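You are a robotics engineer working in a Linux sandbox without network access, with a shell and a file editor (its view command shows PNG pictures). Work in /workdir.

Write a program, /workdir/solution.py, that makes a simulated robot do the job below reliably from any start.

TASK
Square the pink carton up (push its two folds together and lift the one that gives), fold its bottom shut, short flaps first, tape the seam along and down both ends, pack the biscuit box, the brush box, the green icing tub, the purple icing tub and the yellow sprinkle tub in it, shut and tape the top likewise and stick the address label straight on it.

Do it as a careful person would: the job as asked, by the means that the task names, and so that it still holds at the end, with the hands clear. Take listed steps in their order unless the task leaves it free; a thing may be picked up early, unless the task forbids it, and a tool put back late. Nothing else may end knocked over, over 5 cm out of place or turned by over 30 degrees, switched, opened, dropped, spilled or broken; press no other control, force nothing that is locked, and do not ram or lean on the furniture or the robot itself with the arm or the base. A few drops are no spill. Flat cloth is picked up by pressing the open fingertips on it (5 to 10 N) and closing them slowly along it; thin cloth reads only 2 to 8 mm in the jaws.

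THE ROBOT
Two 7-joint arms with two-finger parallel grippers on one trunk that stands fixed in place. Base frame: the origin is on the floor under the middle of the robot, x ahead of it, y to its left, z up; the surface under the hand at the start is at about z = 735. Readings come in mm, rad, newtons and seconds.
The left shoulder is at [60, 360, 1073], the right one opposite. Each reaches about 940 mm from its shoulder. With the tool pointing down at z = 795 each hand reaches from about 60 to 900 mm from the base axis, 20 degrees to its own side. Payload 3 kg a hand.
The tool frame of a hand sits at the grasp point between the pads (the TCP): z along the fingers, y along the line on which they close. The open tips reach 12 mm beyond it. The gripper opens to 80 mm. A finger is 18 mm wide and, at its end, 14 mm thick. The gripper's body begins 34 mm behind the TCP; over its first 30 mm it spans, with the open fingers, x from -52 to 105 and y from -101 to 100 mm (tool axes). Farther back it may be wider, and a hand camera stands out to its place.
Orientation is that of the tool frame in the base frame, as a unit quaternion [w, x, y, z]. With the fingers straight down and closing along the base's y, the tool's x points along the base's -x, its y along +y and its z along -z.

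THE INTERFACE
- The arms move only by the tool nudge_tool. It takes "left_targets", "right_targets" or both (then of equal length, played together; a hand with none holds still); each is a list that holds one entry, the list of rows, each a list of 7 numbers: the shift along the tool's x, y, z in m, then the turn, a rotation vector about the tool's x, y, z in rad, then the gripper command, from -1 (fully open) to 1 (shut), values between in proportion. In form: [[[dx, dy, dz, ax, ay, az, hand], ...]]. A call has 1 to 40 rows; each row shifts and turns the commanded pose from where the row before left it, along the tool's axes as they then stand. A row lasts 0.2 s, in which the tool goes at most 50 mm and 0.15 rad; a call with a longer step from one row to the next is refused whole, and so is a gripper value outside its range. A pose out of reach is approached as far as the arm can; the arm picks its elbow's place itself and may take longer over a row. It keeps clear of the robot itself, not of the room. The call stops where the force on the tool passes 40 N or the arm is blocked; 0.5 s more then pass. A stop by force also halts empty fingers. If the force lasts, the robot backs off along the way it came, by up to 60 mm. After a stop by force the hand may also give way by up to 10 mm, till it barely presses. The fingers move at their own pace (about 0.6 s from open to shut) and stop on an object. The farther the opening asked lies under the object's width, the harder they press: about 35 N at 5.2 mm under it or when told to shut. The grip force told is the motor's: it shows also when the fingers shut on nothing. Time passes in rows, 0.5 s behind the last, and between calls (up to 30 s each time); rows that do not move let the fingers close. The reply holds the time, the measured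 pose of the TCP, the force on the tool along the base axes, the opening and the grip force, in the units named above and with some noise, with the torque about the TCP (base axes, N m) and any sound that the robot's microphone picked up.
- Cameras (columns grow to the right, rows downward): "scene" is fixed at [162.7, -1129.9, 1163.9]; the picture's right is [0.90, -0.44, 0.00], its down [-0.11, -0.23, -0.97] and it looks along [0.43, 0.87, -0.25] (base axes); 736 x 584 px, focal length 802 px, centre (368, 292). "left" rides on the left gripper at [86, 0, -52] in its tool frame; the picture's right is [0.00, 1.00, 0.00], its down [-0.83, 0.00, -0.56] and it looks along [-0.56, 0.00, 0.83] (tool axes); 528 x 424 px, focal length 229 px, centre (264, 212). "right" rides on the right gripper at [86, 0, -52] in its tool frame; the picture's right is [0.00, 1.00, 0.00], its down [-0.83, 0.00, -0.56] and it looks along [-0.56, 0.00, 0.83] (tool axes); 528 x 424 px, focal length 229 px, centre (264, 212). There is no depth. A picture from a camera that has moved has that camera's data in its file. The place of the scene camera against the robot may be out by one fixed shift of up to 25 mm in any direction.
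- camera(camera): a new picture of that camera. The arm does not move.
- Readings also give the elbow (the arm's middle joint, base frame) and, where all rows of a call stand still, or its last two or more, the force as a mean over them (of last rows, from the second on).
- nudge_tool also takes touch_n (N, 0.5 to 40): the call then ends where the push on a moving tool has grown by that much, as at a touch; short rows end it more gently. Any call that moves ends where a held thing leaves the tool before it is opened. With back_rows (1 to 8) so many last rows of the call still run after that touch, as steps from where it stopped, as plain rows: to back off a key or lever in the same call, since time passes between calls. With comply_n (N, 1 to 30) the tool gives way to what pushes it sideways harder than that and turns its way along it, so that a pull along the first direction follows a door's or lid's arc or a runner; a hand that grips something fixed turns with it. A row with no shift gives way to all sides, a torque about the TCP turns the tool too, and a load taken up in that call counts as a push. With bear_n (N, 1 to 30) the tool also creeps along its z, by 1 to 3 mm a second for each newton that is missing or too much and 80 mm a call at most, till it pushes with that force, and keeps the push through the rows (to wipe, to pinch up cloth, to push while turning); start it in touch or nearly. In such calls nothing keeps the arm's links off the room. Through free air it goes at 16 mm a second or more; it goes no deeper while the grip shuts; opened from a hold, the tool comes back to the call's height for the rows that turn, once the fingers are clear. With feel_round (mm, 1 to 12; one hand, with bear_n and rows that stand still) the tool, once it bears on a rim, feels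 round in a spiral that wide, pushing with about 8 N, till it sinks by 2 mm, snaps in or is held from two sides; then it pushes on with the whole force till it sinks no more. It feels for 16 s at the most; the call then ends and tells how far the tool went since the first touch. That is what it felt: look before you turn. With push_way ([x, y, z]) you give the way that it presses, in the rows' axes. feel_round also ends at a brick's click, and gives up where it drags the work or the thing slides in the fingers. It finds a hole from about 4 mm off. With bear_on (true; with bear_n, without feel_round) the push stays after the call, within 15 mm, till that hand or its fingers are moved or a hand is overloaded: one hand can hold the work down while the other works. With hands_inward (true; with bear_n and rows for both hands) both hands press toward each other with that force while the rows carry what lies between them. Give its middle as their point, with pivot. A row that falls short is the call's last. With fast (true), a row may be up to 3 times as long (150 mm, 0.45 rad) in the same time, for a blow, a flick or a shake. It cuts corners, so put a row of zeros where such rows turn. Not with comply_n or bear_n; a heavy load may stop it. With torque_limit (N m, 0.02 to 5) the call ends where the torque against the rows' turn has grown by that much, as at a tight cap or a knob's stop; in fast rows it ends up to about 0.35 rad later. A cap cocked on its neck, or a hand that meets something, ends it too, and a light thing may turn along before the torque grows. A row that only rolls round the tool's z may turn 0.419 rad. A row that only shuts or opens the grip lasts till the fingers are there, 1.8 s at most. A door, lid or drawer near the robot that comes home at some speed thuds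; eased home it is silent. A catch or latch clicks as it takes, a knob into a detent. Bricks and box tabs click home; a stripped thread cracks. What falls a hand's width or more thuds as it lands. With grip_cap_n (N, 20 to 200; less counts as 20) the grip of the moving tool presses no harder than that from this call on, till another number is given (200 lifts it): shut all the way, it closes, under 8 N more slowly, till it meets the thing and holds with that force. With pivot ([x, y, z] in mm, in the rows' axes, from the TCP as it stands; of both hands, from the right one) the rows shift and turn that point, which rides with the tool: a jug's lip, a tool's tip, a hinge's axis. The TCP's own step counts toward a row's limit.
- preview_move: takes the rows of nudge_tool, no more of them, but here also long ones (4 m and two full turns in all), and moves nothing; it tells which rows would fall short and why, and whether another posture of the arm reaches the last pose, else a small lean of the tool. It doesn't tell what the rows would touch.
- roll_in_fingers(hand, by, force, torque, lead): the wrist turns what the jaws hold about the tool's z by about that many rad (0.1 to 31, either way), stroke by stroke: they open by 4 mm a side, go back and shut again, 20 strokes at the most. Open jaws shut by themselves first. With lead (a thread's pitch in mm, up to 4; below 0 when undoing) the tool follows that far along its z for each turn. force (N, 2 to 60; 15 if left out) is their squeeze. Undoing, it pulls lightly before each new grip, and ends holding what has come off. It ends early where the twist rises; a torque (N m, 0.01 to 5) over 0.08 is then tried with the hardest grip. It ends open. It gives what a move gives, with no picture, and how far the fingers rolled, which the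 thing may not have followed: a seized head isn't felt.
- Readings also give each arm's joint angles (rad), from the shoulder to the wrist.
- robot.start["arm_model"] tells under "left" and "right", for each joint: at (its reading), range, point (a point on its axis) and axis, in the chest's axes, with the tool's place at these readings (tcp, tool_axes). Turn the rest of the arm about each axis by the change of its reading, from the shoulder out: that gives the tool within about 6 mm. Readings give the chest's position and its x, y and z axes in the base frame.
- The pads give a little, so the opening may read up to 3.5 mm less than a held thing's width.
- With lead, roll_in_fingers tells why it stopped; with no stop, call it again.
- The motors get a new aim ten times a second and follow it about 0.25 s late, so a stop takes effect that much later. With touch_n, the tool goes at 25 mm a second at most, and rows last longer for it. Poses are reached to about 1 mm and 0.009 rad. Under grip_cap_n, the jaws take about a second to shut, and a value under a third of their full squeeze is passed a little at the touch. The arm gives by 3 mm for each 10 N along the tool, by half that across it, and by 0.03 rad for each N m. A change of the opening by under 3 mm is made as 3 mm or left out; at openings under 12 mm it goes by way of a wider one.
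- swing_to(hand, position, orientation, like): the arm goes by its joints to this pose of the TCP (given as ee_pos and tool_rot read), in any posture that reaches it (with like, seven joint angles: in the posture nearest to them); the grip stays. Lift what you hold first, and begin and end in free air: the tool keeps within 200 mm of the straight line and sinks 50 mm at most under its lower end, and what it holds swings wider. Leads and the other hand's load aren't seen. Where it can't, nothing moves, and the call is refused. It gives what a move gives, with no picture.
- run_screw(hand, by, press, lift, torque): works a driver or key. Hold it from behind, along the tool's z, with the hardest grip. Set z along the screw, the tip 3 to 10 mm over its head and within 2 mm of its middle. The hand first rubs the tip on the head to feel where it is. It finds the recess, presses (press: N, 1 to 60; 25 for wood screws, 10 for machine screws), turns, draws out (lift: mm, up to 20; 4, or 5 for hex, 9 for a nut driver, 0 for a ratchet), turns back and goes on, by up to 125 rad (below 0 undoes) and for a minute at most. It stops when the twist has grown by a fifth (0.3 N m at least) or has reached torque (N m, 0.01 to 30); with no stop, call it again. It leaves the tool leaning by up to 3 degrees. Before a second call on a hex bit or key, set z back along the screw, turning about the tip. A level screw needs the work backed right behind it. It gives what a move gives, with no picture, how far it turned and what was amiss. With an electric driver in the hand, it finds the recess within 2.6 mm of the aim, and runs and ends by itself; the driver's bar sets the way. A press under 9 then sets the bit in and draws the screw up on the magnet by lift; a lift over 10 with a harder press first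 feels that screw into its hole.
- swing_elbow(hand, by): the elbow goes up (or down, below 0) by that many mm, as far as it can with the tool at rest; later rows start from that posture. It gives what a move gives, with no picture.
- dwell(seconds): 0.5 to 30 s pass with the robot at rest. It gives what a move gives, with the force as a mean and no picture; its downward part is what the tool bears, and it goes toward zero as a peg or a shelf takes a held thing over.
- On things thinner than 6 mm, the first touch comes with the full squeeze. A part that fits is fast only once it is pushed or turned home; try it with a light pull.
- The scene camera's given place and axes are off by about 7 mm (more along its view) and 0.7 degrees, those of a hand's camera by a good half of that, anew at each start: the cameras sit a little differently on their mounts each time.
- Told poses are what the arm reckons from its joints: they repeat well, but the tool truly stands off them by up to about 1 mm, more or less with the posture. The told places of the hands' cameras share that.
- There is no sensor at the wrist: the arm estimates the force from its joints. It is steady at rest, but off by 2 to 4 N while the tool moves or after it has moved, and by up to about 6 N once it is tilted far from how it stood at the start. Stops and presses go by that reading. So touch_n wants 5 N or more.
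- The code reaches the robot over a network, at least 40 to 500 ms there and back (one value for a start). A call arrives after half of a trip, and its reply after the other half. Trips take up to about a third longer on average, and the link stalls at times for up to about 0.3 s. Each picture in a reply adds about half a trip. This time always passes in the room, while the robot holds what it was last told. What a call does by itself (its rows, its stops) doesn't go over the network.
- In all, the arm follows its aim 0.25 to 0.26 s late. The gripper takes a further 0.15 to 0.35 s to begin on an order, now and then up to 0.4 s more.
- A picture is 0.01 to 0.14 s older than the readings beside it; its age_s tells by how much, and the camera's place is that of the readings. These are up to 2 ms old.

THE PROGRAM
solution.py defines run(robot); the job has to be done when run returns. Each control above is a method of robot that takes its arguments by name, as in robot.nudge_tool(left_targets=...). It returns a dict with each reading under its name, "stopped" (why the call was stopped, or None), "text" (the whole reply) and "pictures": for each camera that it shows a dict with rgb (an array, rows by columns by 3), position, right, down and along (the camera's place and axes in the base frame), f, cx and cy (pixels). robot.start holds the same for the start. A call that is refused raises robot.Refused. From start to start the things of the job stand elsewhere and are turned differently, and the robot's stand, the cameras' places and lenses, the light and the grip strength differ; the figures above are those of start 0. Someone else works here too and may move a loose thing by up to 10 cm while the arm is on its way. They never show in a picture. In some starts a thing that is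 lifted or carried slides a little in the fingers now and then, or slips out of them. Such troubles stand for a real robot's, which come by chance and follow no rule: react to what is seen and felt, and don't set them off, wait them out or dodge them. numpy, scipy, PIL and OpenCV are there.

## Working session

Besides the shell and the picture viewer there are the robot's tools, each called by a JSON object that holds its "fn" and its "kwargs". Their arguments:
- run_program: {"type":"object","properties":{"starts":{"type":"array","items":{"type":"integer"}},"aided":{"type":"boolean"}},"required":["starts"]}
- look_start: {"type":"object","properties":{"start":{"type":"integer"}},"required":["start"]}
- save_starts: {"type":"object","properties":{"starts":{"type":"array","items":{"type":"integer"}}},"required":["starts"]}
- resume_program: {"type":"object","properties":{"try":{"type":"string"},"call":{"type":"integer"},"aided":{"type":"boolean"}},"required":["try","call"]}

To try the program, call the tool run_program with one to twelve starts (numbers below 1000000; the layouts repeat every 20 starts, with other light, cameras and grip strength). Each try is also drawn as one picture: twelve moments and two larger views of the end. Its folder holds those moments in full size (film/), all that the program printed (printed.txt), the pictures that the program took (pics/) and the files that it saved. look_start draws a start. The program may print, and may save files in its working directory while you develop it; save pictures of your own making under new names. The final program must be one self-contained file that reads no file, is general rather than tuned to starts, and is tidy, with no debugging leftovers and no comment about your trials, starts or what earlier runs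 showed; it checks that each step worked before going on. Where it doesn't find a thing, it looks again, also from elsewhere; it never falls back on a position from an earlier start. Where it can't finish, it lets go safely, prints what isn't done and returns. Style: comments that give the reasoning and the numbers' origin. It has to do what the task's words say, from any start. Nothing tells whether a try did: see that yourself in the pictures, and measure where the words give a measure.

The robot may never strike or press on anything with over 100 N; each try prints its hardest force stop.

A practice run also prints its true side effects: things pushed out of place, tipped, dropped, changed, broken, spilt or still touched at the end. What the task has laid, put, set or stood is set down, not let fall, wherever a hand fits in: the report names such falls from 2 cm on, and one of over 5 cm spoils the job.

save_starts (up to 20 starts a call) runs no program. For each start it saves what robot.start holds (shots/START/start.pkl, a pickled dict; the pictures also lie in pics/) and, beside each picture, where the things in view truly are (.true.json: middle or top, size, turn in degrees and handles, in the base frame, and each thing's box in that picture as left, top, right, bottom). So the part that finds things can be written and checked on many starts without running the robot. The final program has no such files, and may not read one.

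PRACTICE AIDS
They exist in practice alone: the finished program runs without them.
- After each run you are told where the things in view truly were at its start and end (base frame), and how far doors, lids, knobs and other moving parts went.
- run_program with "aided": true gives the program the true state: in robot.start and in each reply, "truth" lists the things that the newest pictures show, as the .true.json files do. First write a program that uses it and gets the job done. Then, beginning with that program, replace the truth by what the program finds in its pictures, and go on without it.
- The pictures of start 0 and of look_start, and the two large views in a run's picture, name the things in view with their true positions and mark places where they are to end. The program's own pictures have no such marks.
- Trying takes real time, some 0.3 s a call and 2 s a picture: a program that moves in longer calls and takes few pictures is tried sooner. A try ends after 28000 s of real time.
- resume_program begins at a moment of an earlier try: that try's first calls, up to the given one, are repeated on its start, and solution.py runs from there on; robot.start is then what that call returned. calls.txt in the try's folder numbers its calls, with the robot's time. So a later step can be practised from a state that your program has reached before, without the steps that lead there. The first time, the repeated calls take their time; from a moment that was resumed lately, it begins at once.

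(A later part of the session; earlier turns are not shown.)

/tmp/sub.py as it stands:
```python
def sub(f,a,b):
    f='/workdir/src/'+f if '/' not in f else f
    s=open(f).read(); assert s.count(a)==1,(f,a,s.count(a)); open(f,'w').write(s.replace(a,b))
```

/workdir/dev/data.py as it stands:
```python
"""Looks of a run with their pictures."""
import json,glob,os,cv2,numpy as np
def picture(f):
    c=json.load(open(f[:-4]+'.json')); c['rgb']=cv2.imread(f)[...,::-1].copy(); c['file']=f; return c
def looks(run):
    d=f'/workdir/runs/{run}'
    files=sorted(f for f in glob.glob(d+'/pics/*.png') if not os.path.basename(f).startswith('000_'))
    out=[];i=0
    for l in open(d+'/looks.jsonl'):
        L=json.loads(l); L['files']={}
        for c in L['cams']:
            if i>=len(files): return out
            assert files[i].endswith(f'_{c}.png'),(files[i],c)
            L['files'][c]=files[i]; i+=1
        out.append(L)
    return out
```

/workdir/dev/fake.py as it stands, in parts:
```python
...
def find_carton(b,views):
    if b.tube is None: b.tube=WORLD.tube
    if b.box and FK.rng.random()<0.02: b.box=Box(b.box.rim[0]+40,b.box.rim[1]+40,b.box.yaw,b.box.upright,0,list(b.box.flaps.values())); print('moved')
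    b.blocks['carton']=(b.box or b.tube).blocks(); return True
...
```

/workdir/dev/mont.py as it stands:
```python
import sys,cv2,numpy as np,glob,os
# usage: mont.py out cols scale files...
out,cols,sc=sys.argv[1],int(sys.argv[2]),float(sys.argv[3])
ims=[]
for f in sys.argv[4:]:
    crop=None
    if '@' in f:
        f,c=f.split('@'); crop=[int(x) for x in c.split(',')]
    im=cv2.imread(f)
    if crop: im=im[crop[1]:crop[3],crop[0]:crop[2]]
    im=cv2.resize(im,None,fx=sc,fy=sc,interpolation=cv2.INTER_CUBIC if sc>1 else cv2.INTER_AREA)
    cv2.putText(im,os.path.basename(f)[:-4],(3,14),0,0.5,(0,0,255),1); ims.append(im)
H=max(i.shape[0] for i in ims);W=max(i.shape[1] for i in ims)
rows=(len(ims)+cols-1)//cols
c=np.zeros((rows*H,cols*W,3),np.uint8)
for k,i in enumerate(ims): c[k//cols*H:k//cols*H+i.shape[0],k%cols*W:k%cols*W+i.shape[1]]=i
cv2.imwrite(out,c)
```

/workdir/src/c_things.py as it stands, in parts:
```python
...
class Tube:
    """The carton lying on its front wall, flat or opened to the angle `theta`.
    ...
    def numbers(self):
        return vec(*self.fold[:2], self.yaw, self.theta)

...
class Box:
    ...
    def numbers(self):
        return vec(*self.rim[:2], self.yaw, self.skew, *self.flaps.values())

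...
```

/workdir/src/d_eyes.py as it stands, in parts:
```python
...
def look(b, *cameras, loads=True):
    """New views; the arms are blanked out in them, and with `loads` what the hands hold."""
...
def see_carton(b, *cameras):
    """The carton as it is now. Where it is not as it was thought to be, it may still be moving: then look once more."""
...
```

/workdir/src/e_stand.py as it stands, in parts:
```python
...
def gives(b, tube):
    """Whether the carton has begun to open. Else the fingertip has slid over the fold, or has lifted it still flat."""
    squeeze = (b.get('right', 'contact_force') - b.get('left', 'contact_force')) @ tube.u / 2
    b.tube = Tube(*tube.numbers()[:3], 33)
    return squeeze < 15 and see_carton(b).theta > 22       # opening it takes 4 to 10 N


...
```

```bash
cd /workdir; for s in 314 315 316; do grep -B4 -A7 "PRINT.*carton is not seen" runs/088_start$s/log.txt | grep -v " find " | cut -c1-200 | head -14; echo; done; for d in runs/088*; do grep -A1 -m1 -E "open_tube.* 8[12][0-9]\] .*R\[.* 8[34][0-9]\]|open_tube.* 7[45][0-9]\] .*R\[.* 8[34][0-9]\]" $d/log.txt | cut -c1-170; done; grep -l -E "leant|blocked" runs/088*/log.txt
```

```text
   #24 carton [414. 119. -90.   2.] 0.82/351 err [-0.7 -0.6  0.2  0. ] true [] 
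#25 33s open_tube<square_up L[415 140 750] F[ 4 -1  0] w50.0 R[ 415 -210  759] F[0 0 1] w80.1
#26 38s open_tube<square_up L[414 130 750] F[ 2 10  2] w50.0 R[ 415 -175  837] F[ -1 -12   5] w80.1
   #29 carton None 0.48/123 0.48/123 0.48/123 0.16/46
PRINT While squaring the carton up: the carton is not seen.
#30 42s lift<withdraw R[ 415 -173  941] F[ 1  0 -1] w80.1
#31 45s lift<withdraw L[413 126 946] F[ 2 -3  0] w50.0
#32 48s travel<ready L[ 480  300 1140] F[ 3 -2  0] w50.0
#33 49s travel<ready R[ 480 -300 1140] F[0 0 0] w80.1
   #36 carton [413. 111. -89.   2.] 0.95/417 err [-1.8 -0.9  0.7 -3.5] true [] 

   #34 carton [412. 126. -71.   2.] 0.80/336 err [-1.3 -0.8  0.1  0. ] true [] 
#35 55s open_tube<square_up L[406 145 750] F[ 0 -1  2] w50.0 R[ 520 -185  759] F[ 1 -1  0] w80.1
#36 61s open_tube<square_up L[409 136 750] F[-4 11  4] w50.0 R[ 509 -152  838] F[ 3 -9  1] w80.1
   #39 carton None 0.46/112 0.46/112 0.46/112 0.20/52
PRINT While squaring the carton up: the carton is not seen.
#40 66s lift<withdraw R[ 508 -150  940] F[-1 -1 -2] w80.1
#41 69s lift<withdraw L[408 134 930] F[ 1 -1  0] w50.0
#42 72s travel<ready L[ 480  300 1140] F[1 0 0] w50.0
#43 73s travel<ready R[ 480 -300 1140] F[ 2  0 -2] w80.1
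   #46 carton [415. 119. -71.   6.] 0.93/459 err [-0.8  0.  -0.1  0.1] true [] 

   #24 carton [ 522.  180. -100.    2.] 0.80/319 err [0.6 0.2 0.  0. ] true [] 
#25 33s open_tube<square_up L[525 199 749] F[ 1  0 -1] w50.0 R[ 465 -146  759] F[0 0 1] w79.9
#26 38s open_tube<square_up L[523 190 749] F[ 2 10  0] w50.3 R[ 471 -111  836] F[ -1 -11   5] w79.9
   #29 carton None 0.42/116 0.42/116 0.42/116 0.23/79
PRINT While squaring the carton up: the carton is not seen.
#30 42s lift<withdraw R[ 471 -109  940] F[0 0 1] w79.9
#31 45s lift<withdraw L[523 187 945] F[ 0  0 -1] w50.0
#32 48s travel<ready L[ 480  300 1140] F[2 0 0] w50.0
#33 50s travel<ready R[ 480 -300 1140] F[ 0 -1  2] w79.9
   #36 carton [ 520.  172. -100.    2.] 0.94/450 err [ 0.5 -1.  -0.  -3.3] true [] 
--
   #47 carton [ 520.  174. -100.    2.] 0.81/315 err [ 1.2  0.2 -0.  -3.3] true [] 
#48 64s open_tube<square_up L[522 193 749] F[ 0 -1  0] w50.0 R[ 464 -152  759] F[-1 -1  1] w79.9
#49 70s open_tube<square_up L[521 183 749] F[ 1 13  1] w50.3 R[ 470 -118  836] F[ -1 -11   5] w79.9

#63 83s open_tube<square_up L[600 137 750] F[-1  8  0] w50.1 R[ 613 -168  837] F[  0 -10   2] w80.1
   #66 carton [599. 124. -87.  34.] 0.71/167 0.71/168 0.71/168 0.15/37 err [ 0.2 -2.6 -0.3  0.8] true [] 
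#26 36s open_tube<square_up L[529 183 748] F[-2 10 -1] w50.0 R[ 582 -116  837] F[ 2 -7  2] w80.0
   #29 carton [528. 173. -80.  34.] 0.57/133 0.57/133 0.57/133 0.26/62 err [-2.1 -0.   0.4  0.4] true [] 
#26 37s open_tube<square_up L[560  92 750] F[ 3 10  1] w50.0 R[ 477 -201  836] F[-3 -7  2] w80.0
   #29 carton [ 554.   84. -105.   33.] 0.64/164 0.66/169 0.66/169 0.15/38 err [-1.3  1.5  0.6 -0. ] true [] 
#26 38s open_tube<square_up L[414 130 750] F[ 2 10  2] w50.0 R[ 415 -175  837] F[ -1 -12   5] w80.1
   #29 carton None 0.48/123 0.48/123 0.48/123 0.16/46
#36 61s open_tube<square_up L[409 136 750] F[-4 11  4] w50.0 R[ 509 -152  838] F[ 3 -9  1] w80.1
   #39 carton None 0.46/112 0.46/112 0.46/112 0.20/52
#26 38s open_tube<square_up L[523 190 749] F[ 2 10  0] w50.3 R[ 471 -111  836] F[ -1 -11   5] w79.9
   #29 carton None 0.42/116 0.42/116 0.42/116 0.23/79
#55 71s open_tube<square_up L[595 158 749] F[ 1 10  2] w49.9 R[ 608 -147  837] F[  0 -10   3] w79.9
   #58 carton [594. 145. -87.  39.] 0.52/128 0.52/128 0.52/128 0.27/65 err [-2.  -3.7  0.5  5.4] true [] BAD
#36 59s open_tube<square_up L[461  71 749] F[-2 15  3] w50.6 R[ 480 -233  837] F[  2 -14   5] w80.0
   #39 carton [459.  61. -86.  34.] 0.77/183 err [-1.8  0.1  0.2 -0.1] true [] 
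#36 52s open_tube<square_up L[444 170 749] F[-1 10  0] w50.0 R[ 488 -133  837] F[  1 -10   6] w79.9
   #39 carton [444. 157. -81.  35.] 0.53/119 0.54/120 0.54/120 0.14/60 err [ 0.4 -1.5 -0.   0.9] true [] 
#26 42s open_tube<square_up L[623  54 750] F[ 5 11  1] w50.2 R[ 528 -237  837] F[-2 -9  3] w80.1
   #29 carton [ 620.   43. -108.   34.] 0.68/175 0.68/175 0.68/175 0.12/33 err [ 0.8 -0.7 -0.1  0.4] true [] 
#36 54s open_tube<square_up L[438 186 749] F[-2 12  1] w50.0 R[ 450 -120  838] F[  1 -10   6] w79.9
   #39 carton [437. 175. -88.  34.] 0.63/165 0.63/165 0.63/165 0.25/83 err [-3.9  0.5  0.5  0.3] true [] BAD
#26 37s open_tube<square_up L[514 231 749] F[-2 15  0] w50.0 R[517 -74 837] F[  1 -10   4] w79.9
   #29 carton [513. 219. -90.  38.] 0.50/123 0.50/123 0.50/123 0.42/137 err [-2.1 -1.1  0.4  4.3] true [] 
```

```bash
cd /workdir; cat src/c_vision.py
```

```text
# ---------------------------------------------------------------- pictures

# Hue, how far it may stray, least and most saturation, and least brightness against the grey work top.
COLOURS = {'pink': (343, 15, 0.11, 0.62, 0.12), 'red': (3, 8, 0.42, 1, 0.2), 'orange': (30, 11, 0.42, 1, 0.25),
           'yellow': (53, 13, 0.42, 1, 0.4), 'green': (109, 25, 0.25, 1, 0.25), 'blue': (218, 15, 0.28, 1, 0.3),
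           'purple': (273, 20, 0.22, 1, 0.25), 'cream': (45, 17, 0.09, 0.5, 0.3), 'white': (0, 180, 0, 0.1, 1.25)}


def grid(xs, ys, z):
    x, y = np.meshgrid(xs, ys)
    return np.stack([x, y, np.full(x.shape, z)], -1)


def sample(image, at, outside=0):
    at = np.clip(at, -9999, 9999).astype(np.float32)
    return cv2.remap(image, at[..., 0], at[..., 1], cv2.INTER_LINEAR, borderValue=outside)


class View:
    """A picture, white-balanced on the work top, with the parts known that the robot itself hides.

    `mount` is how far the camera sits off its told place: a shift in mm and a turn in degrees, in its own axes.
    """

    def __init__(self, camera, picture, mount, balls, cast):
        self.camera, self.mount = camera, mount
        self.eye, self.axes = np.array(picture['position']), np.array([picture[k] for k in ('right', 'down', 'along')]).T
        self.f, self.centre = picture['f'], vec(picture['cx'], picture['cy']) - 0.5
        rgb = np.asarray(picture['rgb'], np.float32)
        self.clear = np.ones(rgb.shape[:2], np.float32)
        self.clear[int(self.centre[1] + 0.78 * self.f):] = 0           # the gripper's body, in a hand's picture
        for at, depth, radius in zip(*self.project(balls[:, :3]), balls[:, 3]):
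            # A ball off the axis is drawn out by the wide lens.
            wide = self.f * radius / max(depth, radius) * np.hypot(1, np.linalg.norm(at - self.centre) / self.f / 1.4)
            if depth > radius and np.abs(at).max() < 2000:
                cv2.circle(self.clear, tuple(map(int, at)), int(wide + 3), 0, -1)
        at = self.project(grid(np.arange(380, 760, 6), np.arange(-450, 450, 6), TABLE))[0]
        top = sample(rgb, at)[sample(self.clear, at) > 0.99]
        top = top[(top.min(1) > 45) & (top.max(1) < 250)]

        def greys(cast):
            return (top / cast)[np.ptp(top / cast, axis=1) < 0.07 * (top / cast).max(1)]

        if cast is None:                               # a camera keeps its tint; only its exposure changes
            # Tints are warm or cold, so green lies about midway between red and blue: that leaves out the pink.
            plain = top[np.abs(np.log(top) @ vec(-0.5, 1, -0.5)) < 0.12]
            cast = np.median(plain / plain[:, 1:2], 0)
            cast = cast * np.median(greys(cast), 0)
        self.cast = cast * (np.median(greys(cast)) if len(greys(cast)) > 200 else 1)
        self.burnt = 255 / self.cast[1:].max()         # white is clipped, and has to stay white
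        self.rgb = np.minimum(rgb / self.cast, self.burnt).astype(np.float32)
        # Red clips first. It is made good from the other two: pink has some 7 % more blue than green, cream has less.
        red, green, blue = np.moveaxis(self.rgb, -1, 0)
        smooth = cv2.GaussianBlur(rgb, (0, 0), 1.2)
        excess = smooth[..., 2] / (smooth[..., 1] + 1) * self.cast[1] / self.cast[2] - 1
        pink = (smooth[..., 0] > 248) & (smooth[..., 1] < 245) & (excess > 0.045) & (excess < 0.2)
        whole = np.where(pink, 1.35 * green, green + np.maximum(green - blue, 0) / 3)
        np.maximum(red, whole * (rgb[..., 0] > 245), out=red)
        self.hsv = cv2.cvtColor(cv2.GaussianBlur(self.rgb, (0, 0), 0.7), cv2.COLOR_RGB2HSV)
        self.masks = {}

    def project(self, points, mount=None):
        mount = self.mount if mount is None else mount
        local = ((points - self.eye) @ self.axes - mount[:3]) @ Rotation.from_rotvec(np.radians(mount[3:])).as_matrix()
        return self.centre + self.f * local[..., :2] / np.maximum(local[..., 2:], 5), local[..., 2]

    def mask(self, colour):
        if colour not in self.masks:
            hue, stray, least, most, bright = COLOURS[colour]
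            h, s, v = np.moveaxis(self.hsv, -1, 0)
            if colour in ('yellow', 'green', 'blue', 'purple'):        # glare washes these glossy things out
                least = np.where(v > min(1.15, 0.92 * self.burnt), 0.6 * least, least)
            found = (np.abs(wrap(h - hue)) <= stray) & (s >= least) & (s <= most) & (v > min(bright, 0.92 * self.burnt))
            if colour == 'cream':                                      # in strong light it fades to white
                found |= (s < least) & (v > min(1.4, 0.95 * self.burnt))
            # Closing covers the print on things.
            self.masks[colour] = cv2.morphologyEx(found.astype(np.float32), cv2.MORPH_CLOSE, np.ones((5, 5)))
        return self.masks[colour]

    def share(self, colour, points):
        """How many of the points can be seen, and which share of those has the colour."""
        at = self.project(points.reshape(1, -1, 3))[0]
        seen = sample(self.clear, at) > 0.99
        return seen.sum(), sample(self.mask(colour), at)[seen].sum() / max(seen.sum(), 1)

    def draw(self, solids):
        """What convex solids cover of the picture; also their vertices' pixels and depths, and which make their hulls."""
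        corners, depth = self.project(np.vstack(solids))
        corners = np.clip(corners, -3000, 3000).astype(np.float32)
        covered, hulls, first = np.zeros_like(self.clear), [], 0
        for solid in solids:
            hulls.append(first + cv2.convexHull(corners[first:first + len(solid)], returnPoints=False)[:, 0])
            cv2.fillConvexPoly(covered, np.rint(corners[hulls[-1]] * 16).astype(np.int32), 1, shift=4)
            first += len(solid)
        return covered, corners, depth, hulls

    def outline(self, solids, gap):
        """Points on the solids' outline: the two vertices that each lies between, how far along, and the normal."""
        (covered, corners, depth, hulls), edges = self.draw(solids), []
        for hull in hulls:
            for i, j in zip(hull, np.roll(hull, -1)):
                run = corners[j] - corners[i]
                length = np.linalg.norm(run)
                if length > 1 and min(depth[i], depth[j]) > 20:
                    n = int(np.clip(length / 5, 1, 40))
                    edges += [(i, j, (k + 0.5) / n, run[1] / length, -run[0] / length) for k in range(n)]
        edges = np.array(edges).reshape(-1, 5)
        at = self.project(on_edges(solids, edges))[0][:, None] + edges[:, None, 3:] * vec(-gap, 0, 2.5, gap + 2)[:, None]
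        if len(edges):
            keep = (sample(covered, at)[:, 2:].max(1) < 0.5) & (sample(self.clear, at).min(1) > 0.99)
            edges, at = edges[keep], at[keep]
        return edges, at[:, 1]

    def edges(self, colour, at, normals, reach):
        """How far along each normal the colour ends, in pixels; nan where it does not within `reach`."""
        wide = max(3, reach // 2)
        steps = np.arange(-reach - wide + 0.5, reach + wide)
        sums = np.cumsum(sample(self.mask(colour), at[:, None] + normals[:, None] * steps[:, None]), 1)
        sums = np.c_[np.zeros(len(at)), sums]
        fall = (2 * sums[:, wide:-wide] - sums[:, :-2 * wide] - sums[:, 2 * wide:]) / wide
        best = np.argmax(fall - 0.2 * np.abs(np.linspace(-1, 1, 2 * reach + 1)), 1)
        found = best - reach
        # Blur is even-handed in the pixels' values, so the fine place is where half of their change is made.
        # Hue counts for more than brightness there, since shadows lie along edges.
        profile = sample(self.rgb, at[:, None] + normals[:, None] * (found[:, None] + np.arange(-3.5, 4))[..., None])
        profile -= profile[:, -2:].mean(1, keepdims=True)
        change = profile[:, :2].mean(1, keepdims=True)
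        tint = change - 0.9 * change.mean(2, keepdims=True)
        fine = np.clip(np.sum(profile * tint, 2) / (np.sum(change * tint, 2) + 1e-6), 0, 1)[:, 1:-1].sum(1) - 3
        return np.where(fall[np.arange(len(at)), best] > 0.5, found + fine, np.nan)


def on_edges(solids, edges):
    corners, k = np.vstack(solids), edges[:, 2:3]
    return corners[edges[:, 0].astype(int)] * (1 - k) + corners[edges[:, 1].astype(int)] * k


def fit(views, shape, guess, doubt, reach=12, loose=None):
    """Moves a shape till its outline lies on the edges of its colour in all views.

    `shape(numbers, eye)` gives {colour: convex solids}; `doubt` is how far off each guessed number may be.
    `loose` tells the same of camera mounts that are to be fitted along. Returns the numbers, the share of
    the visible outline that was met, and how many points that is.
    """
    loose, n = loose or {}, len(guess)
    mounts = {view.camera: view.mount for view in views if view.camera in loose}
    prior = np.concatenate([guess, *mounts.values()]).astype(float)
    doubt = np.concatenate([doubt, *(loose[camera] for camera in mounts)])
    x = prior.copy()

    def places(x, marks):
        """Where the outline's points lie along their normals, in pixels."""
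        out = []
        for view, colour, edges in marks:
            mount = x[n:].reshape(-1, 6)[list(mounts).index(view.camera)] if view.camera in mounts else None
            out.append(np.sum(view.project(on_edges(shape(x[:n], view.eye)[colour], edges), mount)[0] * edges[:, 3:], 1))
        return np.concatenate(out)

    for span in [r for r in (30, 30, 20, 20, 12, 12, 7, 4, 3) if r <= reach]:
        marks, offsets = [], []
        for view in views:
            for colour, solids in shape(x[:n], view.eye).items():
                edges, at = view.outline(solids, min(span, 6))
                if len(edges):
                    # The shapes are good to a millimetre at best, so from near by that is the unit, not a pixel.
                    zoom = max(1, view.f / np.linalg.norm(np.vstack(solids).mean(0) - view.eye))
                    offsets.append(view.edges(colour, at, edges[:, 3:] * zoom, span))
                    marks.append((view, colour, edges * vec(1, 1, 1, 1 / zoom, 1 / zoom)))
        if not marks:
            return x[:n], 0, 0
        offsets, here = np.concatenate(offsets), places(x, marks)
        found = np.isfinite(offsets)
        slopes = np.array([(places(x + 0.01 * step, marks) - here) / 0.01 for step in np.eye(len(x))]).T[found]
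        move = np.zeros(len(x))
        for scale in span * vec(1, 0.5, 0.25, 0.25):
            # Neighbouring points share their errors, so each counts as if it were good to 2 pixels only.
            weights = 0.25 / (1 + ((offsets[found] - slopes @ move) / scale) ** 2) ** 2
            move = np.linalg.solve(slopes.T * weights @ slopes + np.diag(doubt ** -2),
                                   slopes.T * weights @ offsets[found] + (prior - x) / doubt ** 2)
        x += move
        for k, mount in enumerate(mounts.values()):
            mount[:] = x[n + 6 * k:n + 6 * k + 6]
    met = np.sum(np.abs(offsets[found] - slopes @ move) < 2)
    return x[:n], met / len(offsets), met


def grope(views, shape, guess, spans):
    """Shifts each number in turn, by up to its span at a time, so that the shape covers most pink and least else."""
    worth = [view.clear * (view.mask('pink') - 0.5) for view in views]

    def merit(numbers):
        covers = sum(np.vdot(view.draw(shape(numbers, view.eye)['pink'])[0], pixels) for view, pixels in zip(views, worth))
        return covers - 200 * np.sum(np.abs(numbers - guess) / (spans + 1e-6))

    numbers = np.array(guess, float)
    for scale in (1, 1, 0.5, 0.25):
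        for step in np.diag(spans)[spans > 0]:
            tries = numbers + scale * np.linspace(-1, 1, 7)[:, None] * step
            tries[:, 4:] = np.clip(tries[:, 4:], -80, 92)          # where flaps can be
            numbers = max(tries, key=merit)
    return numbers


def search(views, colour, z, length, width, yaws, count=3):
    """The likeliest (x, y, yaw) for a patch of this colour and size at this height, with none of it round about."""
    cell = max(3, width // 16)
    xs, ys = np.arange(180, 960, cell), np.arange(-640, 640, cell)
    votes, voters = 0, 0.5
    for view in views:
        at = view.project(grid(xs, ys, z))[0]
        seen = sample(view.clear, at)
        votes, voters = votes + seen * sample(view.mask(colour), at), voters + seen
    patch, scores = (votes / voters).astype(np.float32), []
    steps = np.arange(-(length // cell), length // cell + 1) * cell * 1.0
    for yaw in yaws:
        along, across, _ = np.moveaxis(np.abs(grid(steps, steps, 0) @ rot(Z, yaw)), -1, 0)
        beyond = np.maximum(along - length / 2, across - width / 2)
        inside, around = beyond < 0, (beyond > 0) & (beyond < 6 * cell)
        scores.append(cv2.filter2D(patch, -1, inside / inside.sum() - around / around.sum()))
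    scores, places = np.array(scores), []
    for _ in range(count):
        k, i, j = np.unravel_index(scores.argmax(), scores.shape)
        if scores[k, i, j] > 0.12:
            places.append(vec(xs[j], ys[i], yaws[k]))
        scores[:, max(i - 10, 0):i + 11, max(j - 10, 0):j + 11] = 0
    return places


# ---------------------------------------------------------------- shapes, as convex solids

def cuboid(place, length, width, low, high, ahead=0, aside=0):
    corners = [(ahead + i * length / 2, aside + j * width / 2, z) for i in (-1, 1) for j in (-1, 1) for z in (low, high)]
    return np.array(corners) @ rot(Z, place[2]).T + vec(*place[:2], TABLE)


def cylinder(place, radius, low, high, ahead=0, aside=0):
    ring = [(ahead + radius * cosd(a), aside + radius * sind(a), z) for a in range(0, 360, 10) for z in (low, high)]
    return np.array(ring) @ rot(Z, place[2]).T + vec(*place[:2], TABLE)


def carton_faces(middle, along, across, axis, skew, ends, eye):
    """The faces of the carton's walls and flaps that are turned to the eye; the cut edges are not pink.

    `ends` gives, for the end that `axis` points to and for the other, the flaps' angles in the order of SIDES.
    The small allowances are measured from pictures: walls overlap at the corners, and slots part the flaps.
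    """
    slant = across * cosd(skew) + along * sind(skew)
    walls = [(side * LENGTH / 2 * along, side * (along * cosd(skew) - across * sind(skew)), slant, WIDTH / 2, 48.7)
             for side in (1, -1)] + [(side * WIDTH / 2 * slant, side * across, along, LENGTH / 2, 52) for side in (1, -1)]
    faces = []

    def add(crease, run, half, normal):
        crease = crease + np.sign((eye - crease) @ normal) * normal
        faces.append(np.array([crease - half, crease + half, crease + half + run, crease - half + run]))

    for k, (at, out, way, half, hinge) in enumerate(walls):
        at = middle + at + CARD / 2 * out
        add(at - 52 * axis, 104 * axis, (half + 2.5) * way, out)
        for up, angles in zip((axis, -axis), ends):
            run, normal = up * cosd(angles[k]) - out * sind(angles[k]), out * cosd(angles[k]) + up * sind(angles[k])
            add(at + hinge * up + out - normal, FLAP * run, (half - 1.8) * way, normal)
    return {'pink': faces}


def tube_shape(numbers, eye):
    tube = Tube(*numbers)
    middle = tube.fold + (LENGTH + WIDTH * cosd(tube.theta)) / 2 * tube.u + (CARD + WIDTH / 2 * sind(tube.theta)) * Z
    return carton_faces(middle, tube.u, Z, tube.v, 90 - tube.theta, np.zeros((2, 4)), eye)


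def box_shape(upright):
    def shape(numbers, eye):
        box = Box(*numbers[:3], upright)
        middle = box.rim - (53.2 if upright else 51.1) * Z
        return carton_faces(middle, box.s, box.f, Z, numbers[3], (numbers[4:], [90 * upright] * 4), eye)

    return shape


def goods_shape(name):
    length, width, height, colour = GOODS[name]
    if length == width:
        return lambda place, eye: {colour: [cylinder(place, 23.8, 0, 34.2)]}
    return lambda place, eye: {colour: [cuboid(place, length, width, 0, height)]}


def gun_shape(place, eye):
    """The handle, the hub and the roll of the lying tape gun."""
    return {'red': [cuboid(place, 128, 20.7, 15.3, 43.4, 6.5), cylinder(place, 35, 53, 53.7, 130.5, 27.2)],
            'orange': [cylinder(place, 53.2, 5, 54.2, 130.5, 27.2)]}


def label_shape(height):
    return lambda place, eye: {'white': [cuboid(place, LABEL_LENGTH, LABEL_WIDTH, height - TABLE, height - TABLE)]}
```

```bash
cd /workdir; python3 - <<'E'
exec(open('/tmp/sub.py').read())
sub('src/e_stand.py', """    b.tube = Tube(*tube.numbers()[:3], 33)
    return squeeze < 15 and see_carton(b).theta > 22       # opening it takes 4 to 10 N
""", """    if squeeze < 6:                                        # opening it takes 4 to 15 N; lifted flat, it is pinched harder
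        return not (find_carton(b, look(b)) and b.tube.theta < 20)
    return squeeze < 21
""")
E
cat src/i_pack.py; awk '/PRINT.*purple icing tub has slipped/{f=1} f' runs/088_start321/log.txt | grep -E "purple|PRINT|^#3[0-7]" | cut -c1-170 | head -50
```

```text
# ---------------------------------------------------------------- packing

# The short flaps are bent far into the carton to make them stay, which leaves the goods only the middle 60 mm
# of its length: three tubs on the floor, the biscuit box across them and the brush box on top. The hand is
# nearly as long as the opening, so it dips in tilted and leans its camera clear of the rim.
# `bite` is the TCP's height as a thing is taken and `depth` as it is let go, both above the work top: taken by its
# top, a thing hangs as deep into the carton as can be.
Berth = namedtuple('Berth', 'along across bite depth tilt lean')
BERTHS = dict(zip(GOODS, (Berth(-14, 36, 37, 61, 14, 20), Berth(-14, -36, 37, 61, 14, 20), Berth(18, 0, 37, 61, 14, 14),
                          Berth(0, 0, 32, 75, 0, 14), Berth(0, 0, 15, 93, 0, 0))))


def pick_way(name, place, turn, more_lean=0):
    pose = vec(*place[:2], TABLE + BERTHS[name].bite), leaning(rot(Z, place[2] + turn) @ X, -BERTHS[name].lean - more_lean)
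    drawn_back = np.clip(place[0] - 720, 0, 150) * X       # far out, the arm does not reach as high
    return [shifted(pose, 240 * Z - drawn_back), *(shifted(pose, Z * rise) for rise in (140, 45, 0))]


def stow_way(name, box, side):
    berth = BERTHS[name]
    R = rot(np.cross(box.s * (np.sign(berth.along) or 1), Z), berth.tilt) @ leaning(box.f * side, -berth.lean)
    return [(box.foot(up) + berth.along * box.s + berth.across * box.f, R) for up in (265, 165, berth.depth)]


def stow_side(b, name, hand):
    """To which side of the carton the hand's camera is best turned, as (score, side)."""
    sides = [np.sign(BERTHS[name].across)] if BERTHS[name].across else (-1, 1)
    return max((b.score({hand: stow_way(name, b.box, side)}, alone=True), side) for side in sides)


def picks(b, name, box, place=None):
    """Turns at which the hand fits over the thing, as (room, turn), roomiest first."""
    length, width, _, _ = GOODS[name]
    place, blocks = b.places[name] if place is None else place, b.clutter(name)
    if box:                                                # with its splayed flaps
        blocks += [(*box.rim[:2], box.yaw, *halves, box.rim[2] + 35, 0) for halves in ((END + 72, 78), (END, 78 + 72))]
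    return sorted(((min(gap_to_blocks(hand_balls(pick_way(name, place, turn)[3:], width + 18), blocks), 15), turn)
                   for turn in range(0, 360, 15 if length == width else 180)), reverse=True)


def draw_out(b, name):
    """Slides a box clear where something tall beside it leaves no room for the hand's body.

    For that the fingers stand in line with the box, so that the body is no wider than it.
    """
    length, width, height, _ = GOODS[name]
    blocks = b.clutter(name) + b.blocks['carton']

    def way_for(place, turn):
        pose = vec(*place[:2], TABLE + height + TIP), rot(Z, place[2] + turn) @ DOWN
        return [shifted(pose, Z * rise) for rise in (220, 0)]

    def merit(move, turn):
        here, there = b.places[name], b.places[name] + move
        room = min(gap_to_blocks(hand_balls(way_for(here, turn)[1:] + way_for(there, turn)[1:], 60), blocks),
                   gap_to_blocks(outline(cuboid(there, length, width, 9, 9)[[0, 2, 6, 4]]), blocks))
        return (min(room, 8) + picks(b, name, None, there)[0][0] + picks(b, name, b.box, there)[0][0] / 4
                - np.linalg.norm(move) / 12)

    moves = [vec(dx, dy, 0) for dx in range(-60, 21, 20) for dy in range(-60, 61, 20)]
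    move, turn = max(((move, turn) for move in moves for turn in (90, -90)), key=lambda choice: merit(*choice))
    hand = max(HANDS, key=lambda hand: b.score({hand: way_for(b.places[name], turn)}, alone=True))
    b.park(other(hand))
    b.ready({hand: way_for(b.places[name], turn)}, 60)
    start = close_in(b, hand, name, lambda place: way_for(place, turn))[1]
    b.drag(hand, start, shifted(start, move))
    note(b, name, b.places[name] + move)
    if not find(b, name, look(b, hand)):
        raise Trouble(f'the {name} is not seen')


def make_way(b):
    """Slides the carton away from the next of the goods where the hand does not fit between."""
    waiting = [name for name in GOODS if name not in b.packed]

    def merit(box):
        passed = [Box(x, y, 90, True) for x, y in ((box.rim[0], b.box.rim[1]), box.rim[:2])]
        if min(gap_to_blocks(footprint(at), b.clutter()) for at in passed) < 8:
            return -np.inf
        rooms = [min(picks(b, name, box)[0][0], 10) for name in waiting]
        return 2 * rooms[0] + sum(rooms) - np.abs(box.rim - b.box.rim).sum() / 25

    if picks(b, waiting[0], b.box)[0][0] < 8:
        x, y, _ = b.box.rim
        xs = [x, *np.arange(x - 25, max(b.edge + 70, 320), -25)]
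        shove(b, max((Box(x, y + dy, 90, True) for x in xs for dy in range(-100, 101, 25)), key=merit))


def best_pick(b, name):
    """The hand, its turn and its added lean for taking a thing. Each degree of lean gains some 3 mm of reach."""
    choices, turns = [], picks(b, name, b.box)
    for hand in HANDS:
        stowing = stow_side(b, name, hand)[0]
        for (room, turn), more_lean in product(turns, (0, 8, 16) if b.places[name][0] > 750 else (0,)):
            way = pick_way(name, b.places[name], turn, more_lean)
            if room >= min(turns[0][0] - 3, 8) and (options := b.options({hand: way}, alone=True)):
                ease = min(options[0][0], stowing, 0.3)
                q = options[0][1][hand]
                # An elbow that is swung far aside sweeps the hand wide on the way.
                swing = np.abs(q - b.get(hand, 'joint angles')).max() + 8 * max(abs(q[1] * np.sin(q[2])) - 0.4, 0)
                # The leaflet leans back right behind the goods, so the hand should reach little past them.
                past = (hand_balls(way[3:], GOODS[name][1] + 18) - np.r_[way[3][0], 0]) @ vec(1, 0, -0.5, 1)
                merit = ease + 3 * min(ease - 0.1, 0) + room / 30 - swing / 50 - past.max() / 250 - more_lean / 35
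                choices.append((merit, hand, turn, more_lean))
    if not choices:
        raise Trouble(f'the {name} is out of reach')
    return max(choices)[1:]


def fetch(b, name):
    length, width, height, _ = GOODS[name]
    for _ in range(3):
        if length > width and picks(b, name, None)[0][0] < 5:
            draw_out(b, name)
    make_way(b)
    hand, *how = best_pick(b, name)
    # The label's free end hides what stands under it, and would stick to it: that is come at, and drawn out, at a slant.
    overhung = gap_to_blocks(vec(*b.places[name][:2], TABLE, width / 2)[None], b.blocks['label']) < 0
    back = overhung * rot(Z, b.places['label'][2]) @ -X

    def way_for(place):
        return [shifted(pose, back * by) for pose, by in zip(pick_way(name, place, *how), (150, 120, 85, 0))]

    b.park(other(hand))
    b.ready({hand: way_for(b.places[name])}, width + 18)
    way = close_in(b, hand, name, way_for)
    b.move(hand, way[2])
    if b.move(hand, way[3], step=5, touch_n=8) and b.aim[hand][0][2] > way[3][0][2] + 3:
        raise Trouble(f'the hand meets something above the {name}')
    balls = [[x * (length - width), 0, BERTHS[name].bite - height / 2, 0.65 * max(width, height)] for x in (-0.5, 0, 0.5)]
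    b.take(hand, name, width, np.array(balls))
    b.move(hand, *way[2::-1], step=25)


def stow(b, hand):
    name = b.held[hand].name
    width, side = GOODS[name][1], stow_side(b, name, hand)[1]
    b.check_hold(hand)
    b.ready({hand: stow_way(name, b.box, side)})
    way = stow_way(name, see_carton(b), side)
    b.move(hand, *way[:2])
    b.check_hold(hand)
    b.move(hand, shifted(way[2], 50 * Z), step=15)
    if b.move(hand, way[2], step=5, touch_n=7) and b.aim[hand][0][2] > way[2][0][2] + 24:
        raise Trouble(f'the {name} does not go in')
    b.let_go(hand, width + 8)
    b.move(hand, way[1], step=15)
    b.move(hand, way[0])


def lies_inside(b, name, views):
    """Whether a good part of the thing's top is seen in the carton; walls and shade may hide the rest."""
    length, width, height, colour = GOODS[name]
    berth = BERTHS[name]
    level = b.box.foot(min(berth.depth - berth.bite, 6 if length == width else 99) + height)
    points = level + grid(np.arange(-96, 97, 4), np.arange(-68, 69, 4), 0) @ rot(Z, b.box.yaw).T
    return max(np.prod(view.share(colour, points)) for view in views) * 4 * 4 > 0.15 * length * width


def pack(b, name):
    if not b.held:
        # What has slipped out of the hand and is not seen on the work top may have dropped in.
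        if name not in b.blocks or b.box.surrounds(b.places[name]):
            b.home()
            if lies_inside(b, name, look(b, *HANDS)):
                b.blocks.pop(name, None)
                return b.packed.append(name)
        fetch(b, name)
    hand, = b.held
    stow(b, hand)
    if not lies_inside(b, name, look(b, hand)):
        raise Trouble(f'the {name} is not seen in the carton')
    b.packed.append(name)


def shut_top(b):
    if max(b.box.flaps.values()) < -30:
        shove(b, work_place(b, True))
    shut(b)
PRINT While packing the purple icing tub: the purple icing tub has slipped out of the hand.
#310 569s travel<ready R[ 480 -300 1140] F[1 2 1] w0.0
#311 571s travel<ready L[ 480  300 1140] F[ 0  0 -1] w0.0
   #314 find purple icing tub None 0.24/18 0.31/23 0.00/0 0.47/18 0.61/23 0.24/9
#315 574s travel<ready L[ 430  145 1110] F[-1  0  0] w0.0
#316 577s travel<ready R[ 430 -234 1110] F[2 0 1] w0.0
   #318 find purple icing tub None 0.25/27 0.27/29 0.61/11 0.75/12 0.00/0 0.62/8 0.00/0 0.47/18 0.61/23 0.24/9
#319 581s travel<ready L[ 537  146 1080] F[-2  0 -1] w0.0
#320 584s travel<ready R[ 537 -235 1080] F[1 0 0] w0.0
   #322 find purple icing tub None 0.37/55 0.38/57 0.00/0 0.78/31 0.80/32 0.78/31 0.61/11 0.75/12 0.00/0 0.62/8 0.00/0 0.47/18 0.61/23 0.24/9
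#323 588s travel<ready L[ 578  206 1170] F[ 0 -1 -1] w0.0
#324 589s travel<ready R[ 578 -295 1170] F[1 0 0] w0.0
   #326 find purple icing tub None 0.39/68 0.42/72 0.41/71 0.00/0 0.00/0 0.58/14 0.00/0 0.78/31 0.80/32 0.78/31 0.61/11 0.75/12 0.00/0 0.62/8 0.00/0 0.47/18 0.61/23 0.24/
#327 593s travel<ready L[ 430  335 1170] F[-1 -1  0] w0.0
#328 594s travel<ready R[ 430 -425 1170] F[0 0 0] w0.0
   #330 find purple icing tub None 0.34/83 0.33/80 0.34/83 0.34/11 0.36/12 0.47/18 0.47/18 0.00/0 0.00/0 0.58/14 0.00/0 0.78/31 0.80/32 0.78/31 0.61/11 0.75/12 0.00/0 0.6
#331 598s travel<ready L[ 480  301 1140] F[-1 -2  0] w0.0
#332 600s travel<ready R[ 480 -300 1140] F[ 1  0 -1] w0.0
   #334 inside purple icing tub False [352.  -9. 759.] tilt 88
#335 604s travel<ready L[ 580  420 1200] F[ 0 -1 -1] w0.0
#336 606s ready<fetch R[ 480 -300 1140] F[1 0 0] w65.7
#337 609s travel<ready R[ 402  297 1012] F[3 0 0] w65.7
#338 610s close_in<fetch R[ 403  296 1012] F[2 1 1] w65.7
   #339 find purple icing tub [439. 307.   1.] 0.50/19 0.50/19 err [-2.3  0.   0. ] 
PRINT While packing the purple icing tub: the purple icing tub has been moved.
#340 613s travel<ready R[ 480 -301 1140] F[ 2  0 -1] w65.7
#341 614s travel<ready L[ 480  300 1140] F[0 0 0] w0.0
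   #344 find purple icing tub None 0.26/19 0.31/23 0.00/0 0.50/19 0.61/23 0.24/9
#345 618s travel<ready L[ 430  145 1110] F[0 1 0] w0.0
#346 621s travel<ready R[ 430 -235 1110] F[ 1 -1  1] w65.7
   #348 find purple icing tub None 0.28/30 0.24/26 0.53/10 0.27/6 0.64/7 0.75/9 0.00/0 0.50/19 0.61/23 0.24/9
#349 625s travel<ready L[ 537  144 1080] F[-2 -1  0] w0.0
#350 628s travel<ready R[ 538 -236 1080] F[ 2 -1  0] w65.7
   #352 find purple icing tub None 0.40/58 0.40/59 0.40/58 0.00/0 0.78/31 0.80/32 0.75/30 0.53/10 0.27/6 0.64/7 0.75/9 0.00/0 0.50/19 0.61/23 0.24/9
#353 632s travel<ready L[ 577  205 1170] F[-1  0 -1] w0.0
#354 634s travel<ready R[ 577 -295 1170] F[ 2 -1  0] w65.7
   #356 find purple icing tub None 0.39/67 0.40/68 0.40/69 0.00/0 0.58/14 0.54/13 0.00/0 0.78/31 0.80/32 0.75/30 0.53/10 0.27/6 0.64/7 0.75/9 0.00/0 0.50/19 0.61/23 0.24/
#357 637s travel<ready L[ 429  335 1170] F[0 0 0] w0.0
#358 639s travel<ready R[ 430 -426 1170] F[ 2  0 -1] w65.7
   #360 find purple icing tub None 0.36/88 0.35/84 0.38/12 0.36/12 0.55/21 0.50/19 0.00/0 0.58/14 0.54/13 0.00/0 0.78/31 0.80/32 0.75/30 0.53/10 0.27/6 0.64/7 0.75/9 0.00
#361 643s travel<ready L[ 581  420 1200] F[-2 -1 -1] w0.0
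#362 646s travel<ready R[ 439  307 1011] F[1 0 2] w65.7
#363 648s close_in<fetch R[ 438  307 1012] F[1 0 1] w65.7
   #364 find purple icing tub [439. 307.   0.] 0.53/20 0.58/22 err [-2.2 -0.   0. ] 
#365 649s close_in<fetch R[438 307 913] F[2 1 2] w65.7
   #366 find purple icing tub [438. 307.   0.] 0.50/19 0.50/19 err [-3.3 -0.1  0. ] BAD
#367 651s close_in<fetch R[438 308 818] F[1 0 3] w65.7
   #368 find purple icing tub [437. 305.   0.] 0.50/21 0.48/20 err [-4.  -1.5  0. ] BAD
#369 652s fetch<pack R[438 306 818] F[1 0 3] w65.7
#370 655s fetch<pack R[437 307 772] F[3 1 3] w65.7
```

```bash
cd /workdir; cat dev/rep.py | head -60; ls runs/088_start321/pics | grep png | awk -F_ '$1>322 && $1<400' | tr '\n' ' '; grep -B12 -m1 "PRINT.*purple icing tub has slipped" runs/088_start321/log.txt | cut -c1-150
```

```text
"""Replays the looks of a run: views(run) yields (look record, views)."""
exec(open('/workdir/dev/world.py').read()); exec(open('/workdir/dev/data.py').read())
def replay(run, want=lambda L: True):
    b=Bot(Rb(int(run.split('start')[1]))); first=True
    for L in looks(run):
        if not (want(L) or first or len(b.casts)<3): continue
        b.reading.update(L['reading']); b.mounts={c:np.array(m) for c,m in L['mounts'].items()}
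        b.call=lambda control,camera: {'pictures':{camera:picture(L['files'][camera])}}
        V=look(b,*L['cams'],loads=False); first=False
        if want(L): yield b,L,V
def tplace(L,name):
    t=L['truth'].get({'tape gun':'red tape gun','label':'address label'}.get(name,name))
    return None if not t else vec(*t.get('handles',[t['centre']])[0][:2],t['yaw']+90*(name=='label'))
def overlay(v,shape,place,colour):
    im=np.clip(v.rgb*150,0,255).astype(np.uint8)[...,::-1].copy(); m=v.mask(colour)
    im2=im.copy(); im2[m>0.5]=(0.5*im2[m>0.5]+(127,0,127)).astype(np.uint8); im2[v.clear<0.5]//=3
    if place is not None:
        for c,s in shape(place,v.eye).items():
            e,at=v.outline(s,3)
            for a in at: cv2.circle(im2,tuple(map(int,a)),1,(0,255,0),-1)
    return np.hstack([im,im2])
329_right.png 333_right.png 335_right.png 337_right.png 346_scene.png 347_left.png 348_right.png 351_left.png 352_right.png 355_left.png 356_right.png 359_left.png 360_right.png 363_left.png 364_right.png 367_left.png 368_right.png 374_right.png 377_scene.png 378_left.png 379_right.png 382_left.png 383_right.png 386_left.png 387_right.png 390_left.png 391_right.png 394_left.png 395_right.png #299 550s travel<ready R[ 402  298 1012] F[ 2 -1  2] w66.2
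#300 551s close_in<fetch R[ 402  298 1012] F[ 2 -1  3] w66.2
   #301 find purple icing tub [403. 296.   1.] 1.00/38 err [-1.4 -0.8  0. ] 
#302 553s close_in<fetch R[402 296 912] F[1 1 2] w66.2
   #303 find purple icing tub [403. 297.   1.] 0.79/30 err [-1.  -0.3  0. ] 
#304 555s close_in<fetch R[404 297 817] F[2 0 1] w66.2
   #305 find purple icing tub [403. 296.   1.] 0.93/39 err [-1.4 -0.6  0. ] 
#306 556s fetch<pack R[404 297 817] F[2 0 1] w66.2
#307 559s fetch<pack R[402 298 772] F[2 2 0] w66.2
#308 561s jaws<take R[403 297 772] F[2 2 1] w46.6
#309 563s fetch<pack R[ 403  296 1012] F[ 2 -1  0] w46.6
   >> the purple icing tub has slipped out of the hand
PRINT While packing the purple icing tub: the purple icing tub has slipped out of the hand.
```

```bash
cd /workdir; ls runs/088_start321/pics | grep png | awk -F_ '$1>400 && $1<420' | tr '\n' ' '; cd runs/088_start321/pics; python3 ../../../dev/mont.py /tmp/m.png 3 1 337_right.png 346_scene.png 355_left.png 374_right.png $(ls | grep png | awk -F_ '$1>399 && $1<412' | head -3 | tail -2)
```

```text
402_right.png 404_right.png 412_scene.png 413_left.png 414_right.png 417_left.png 418_right.png 
```

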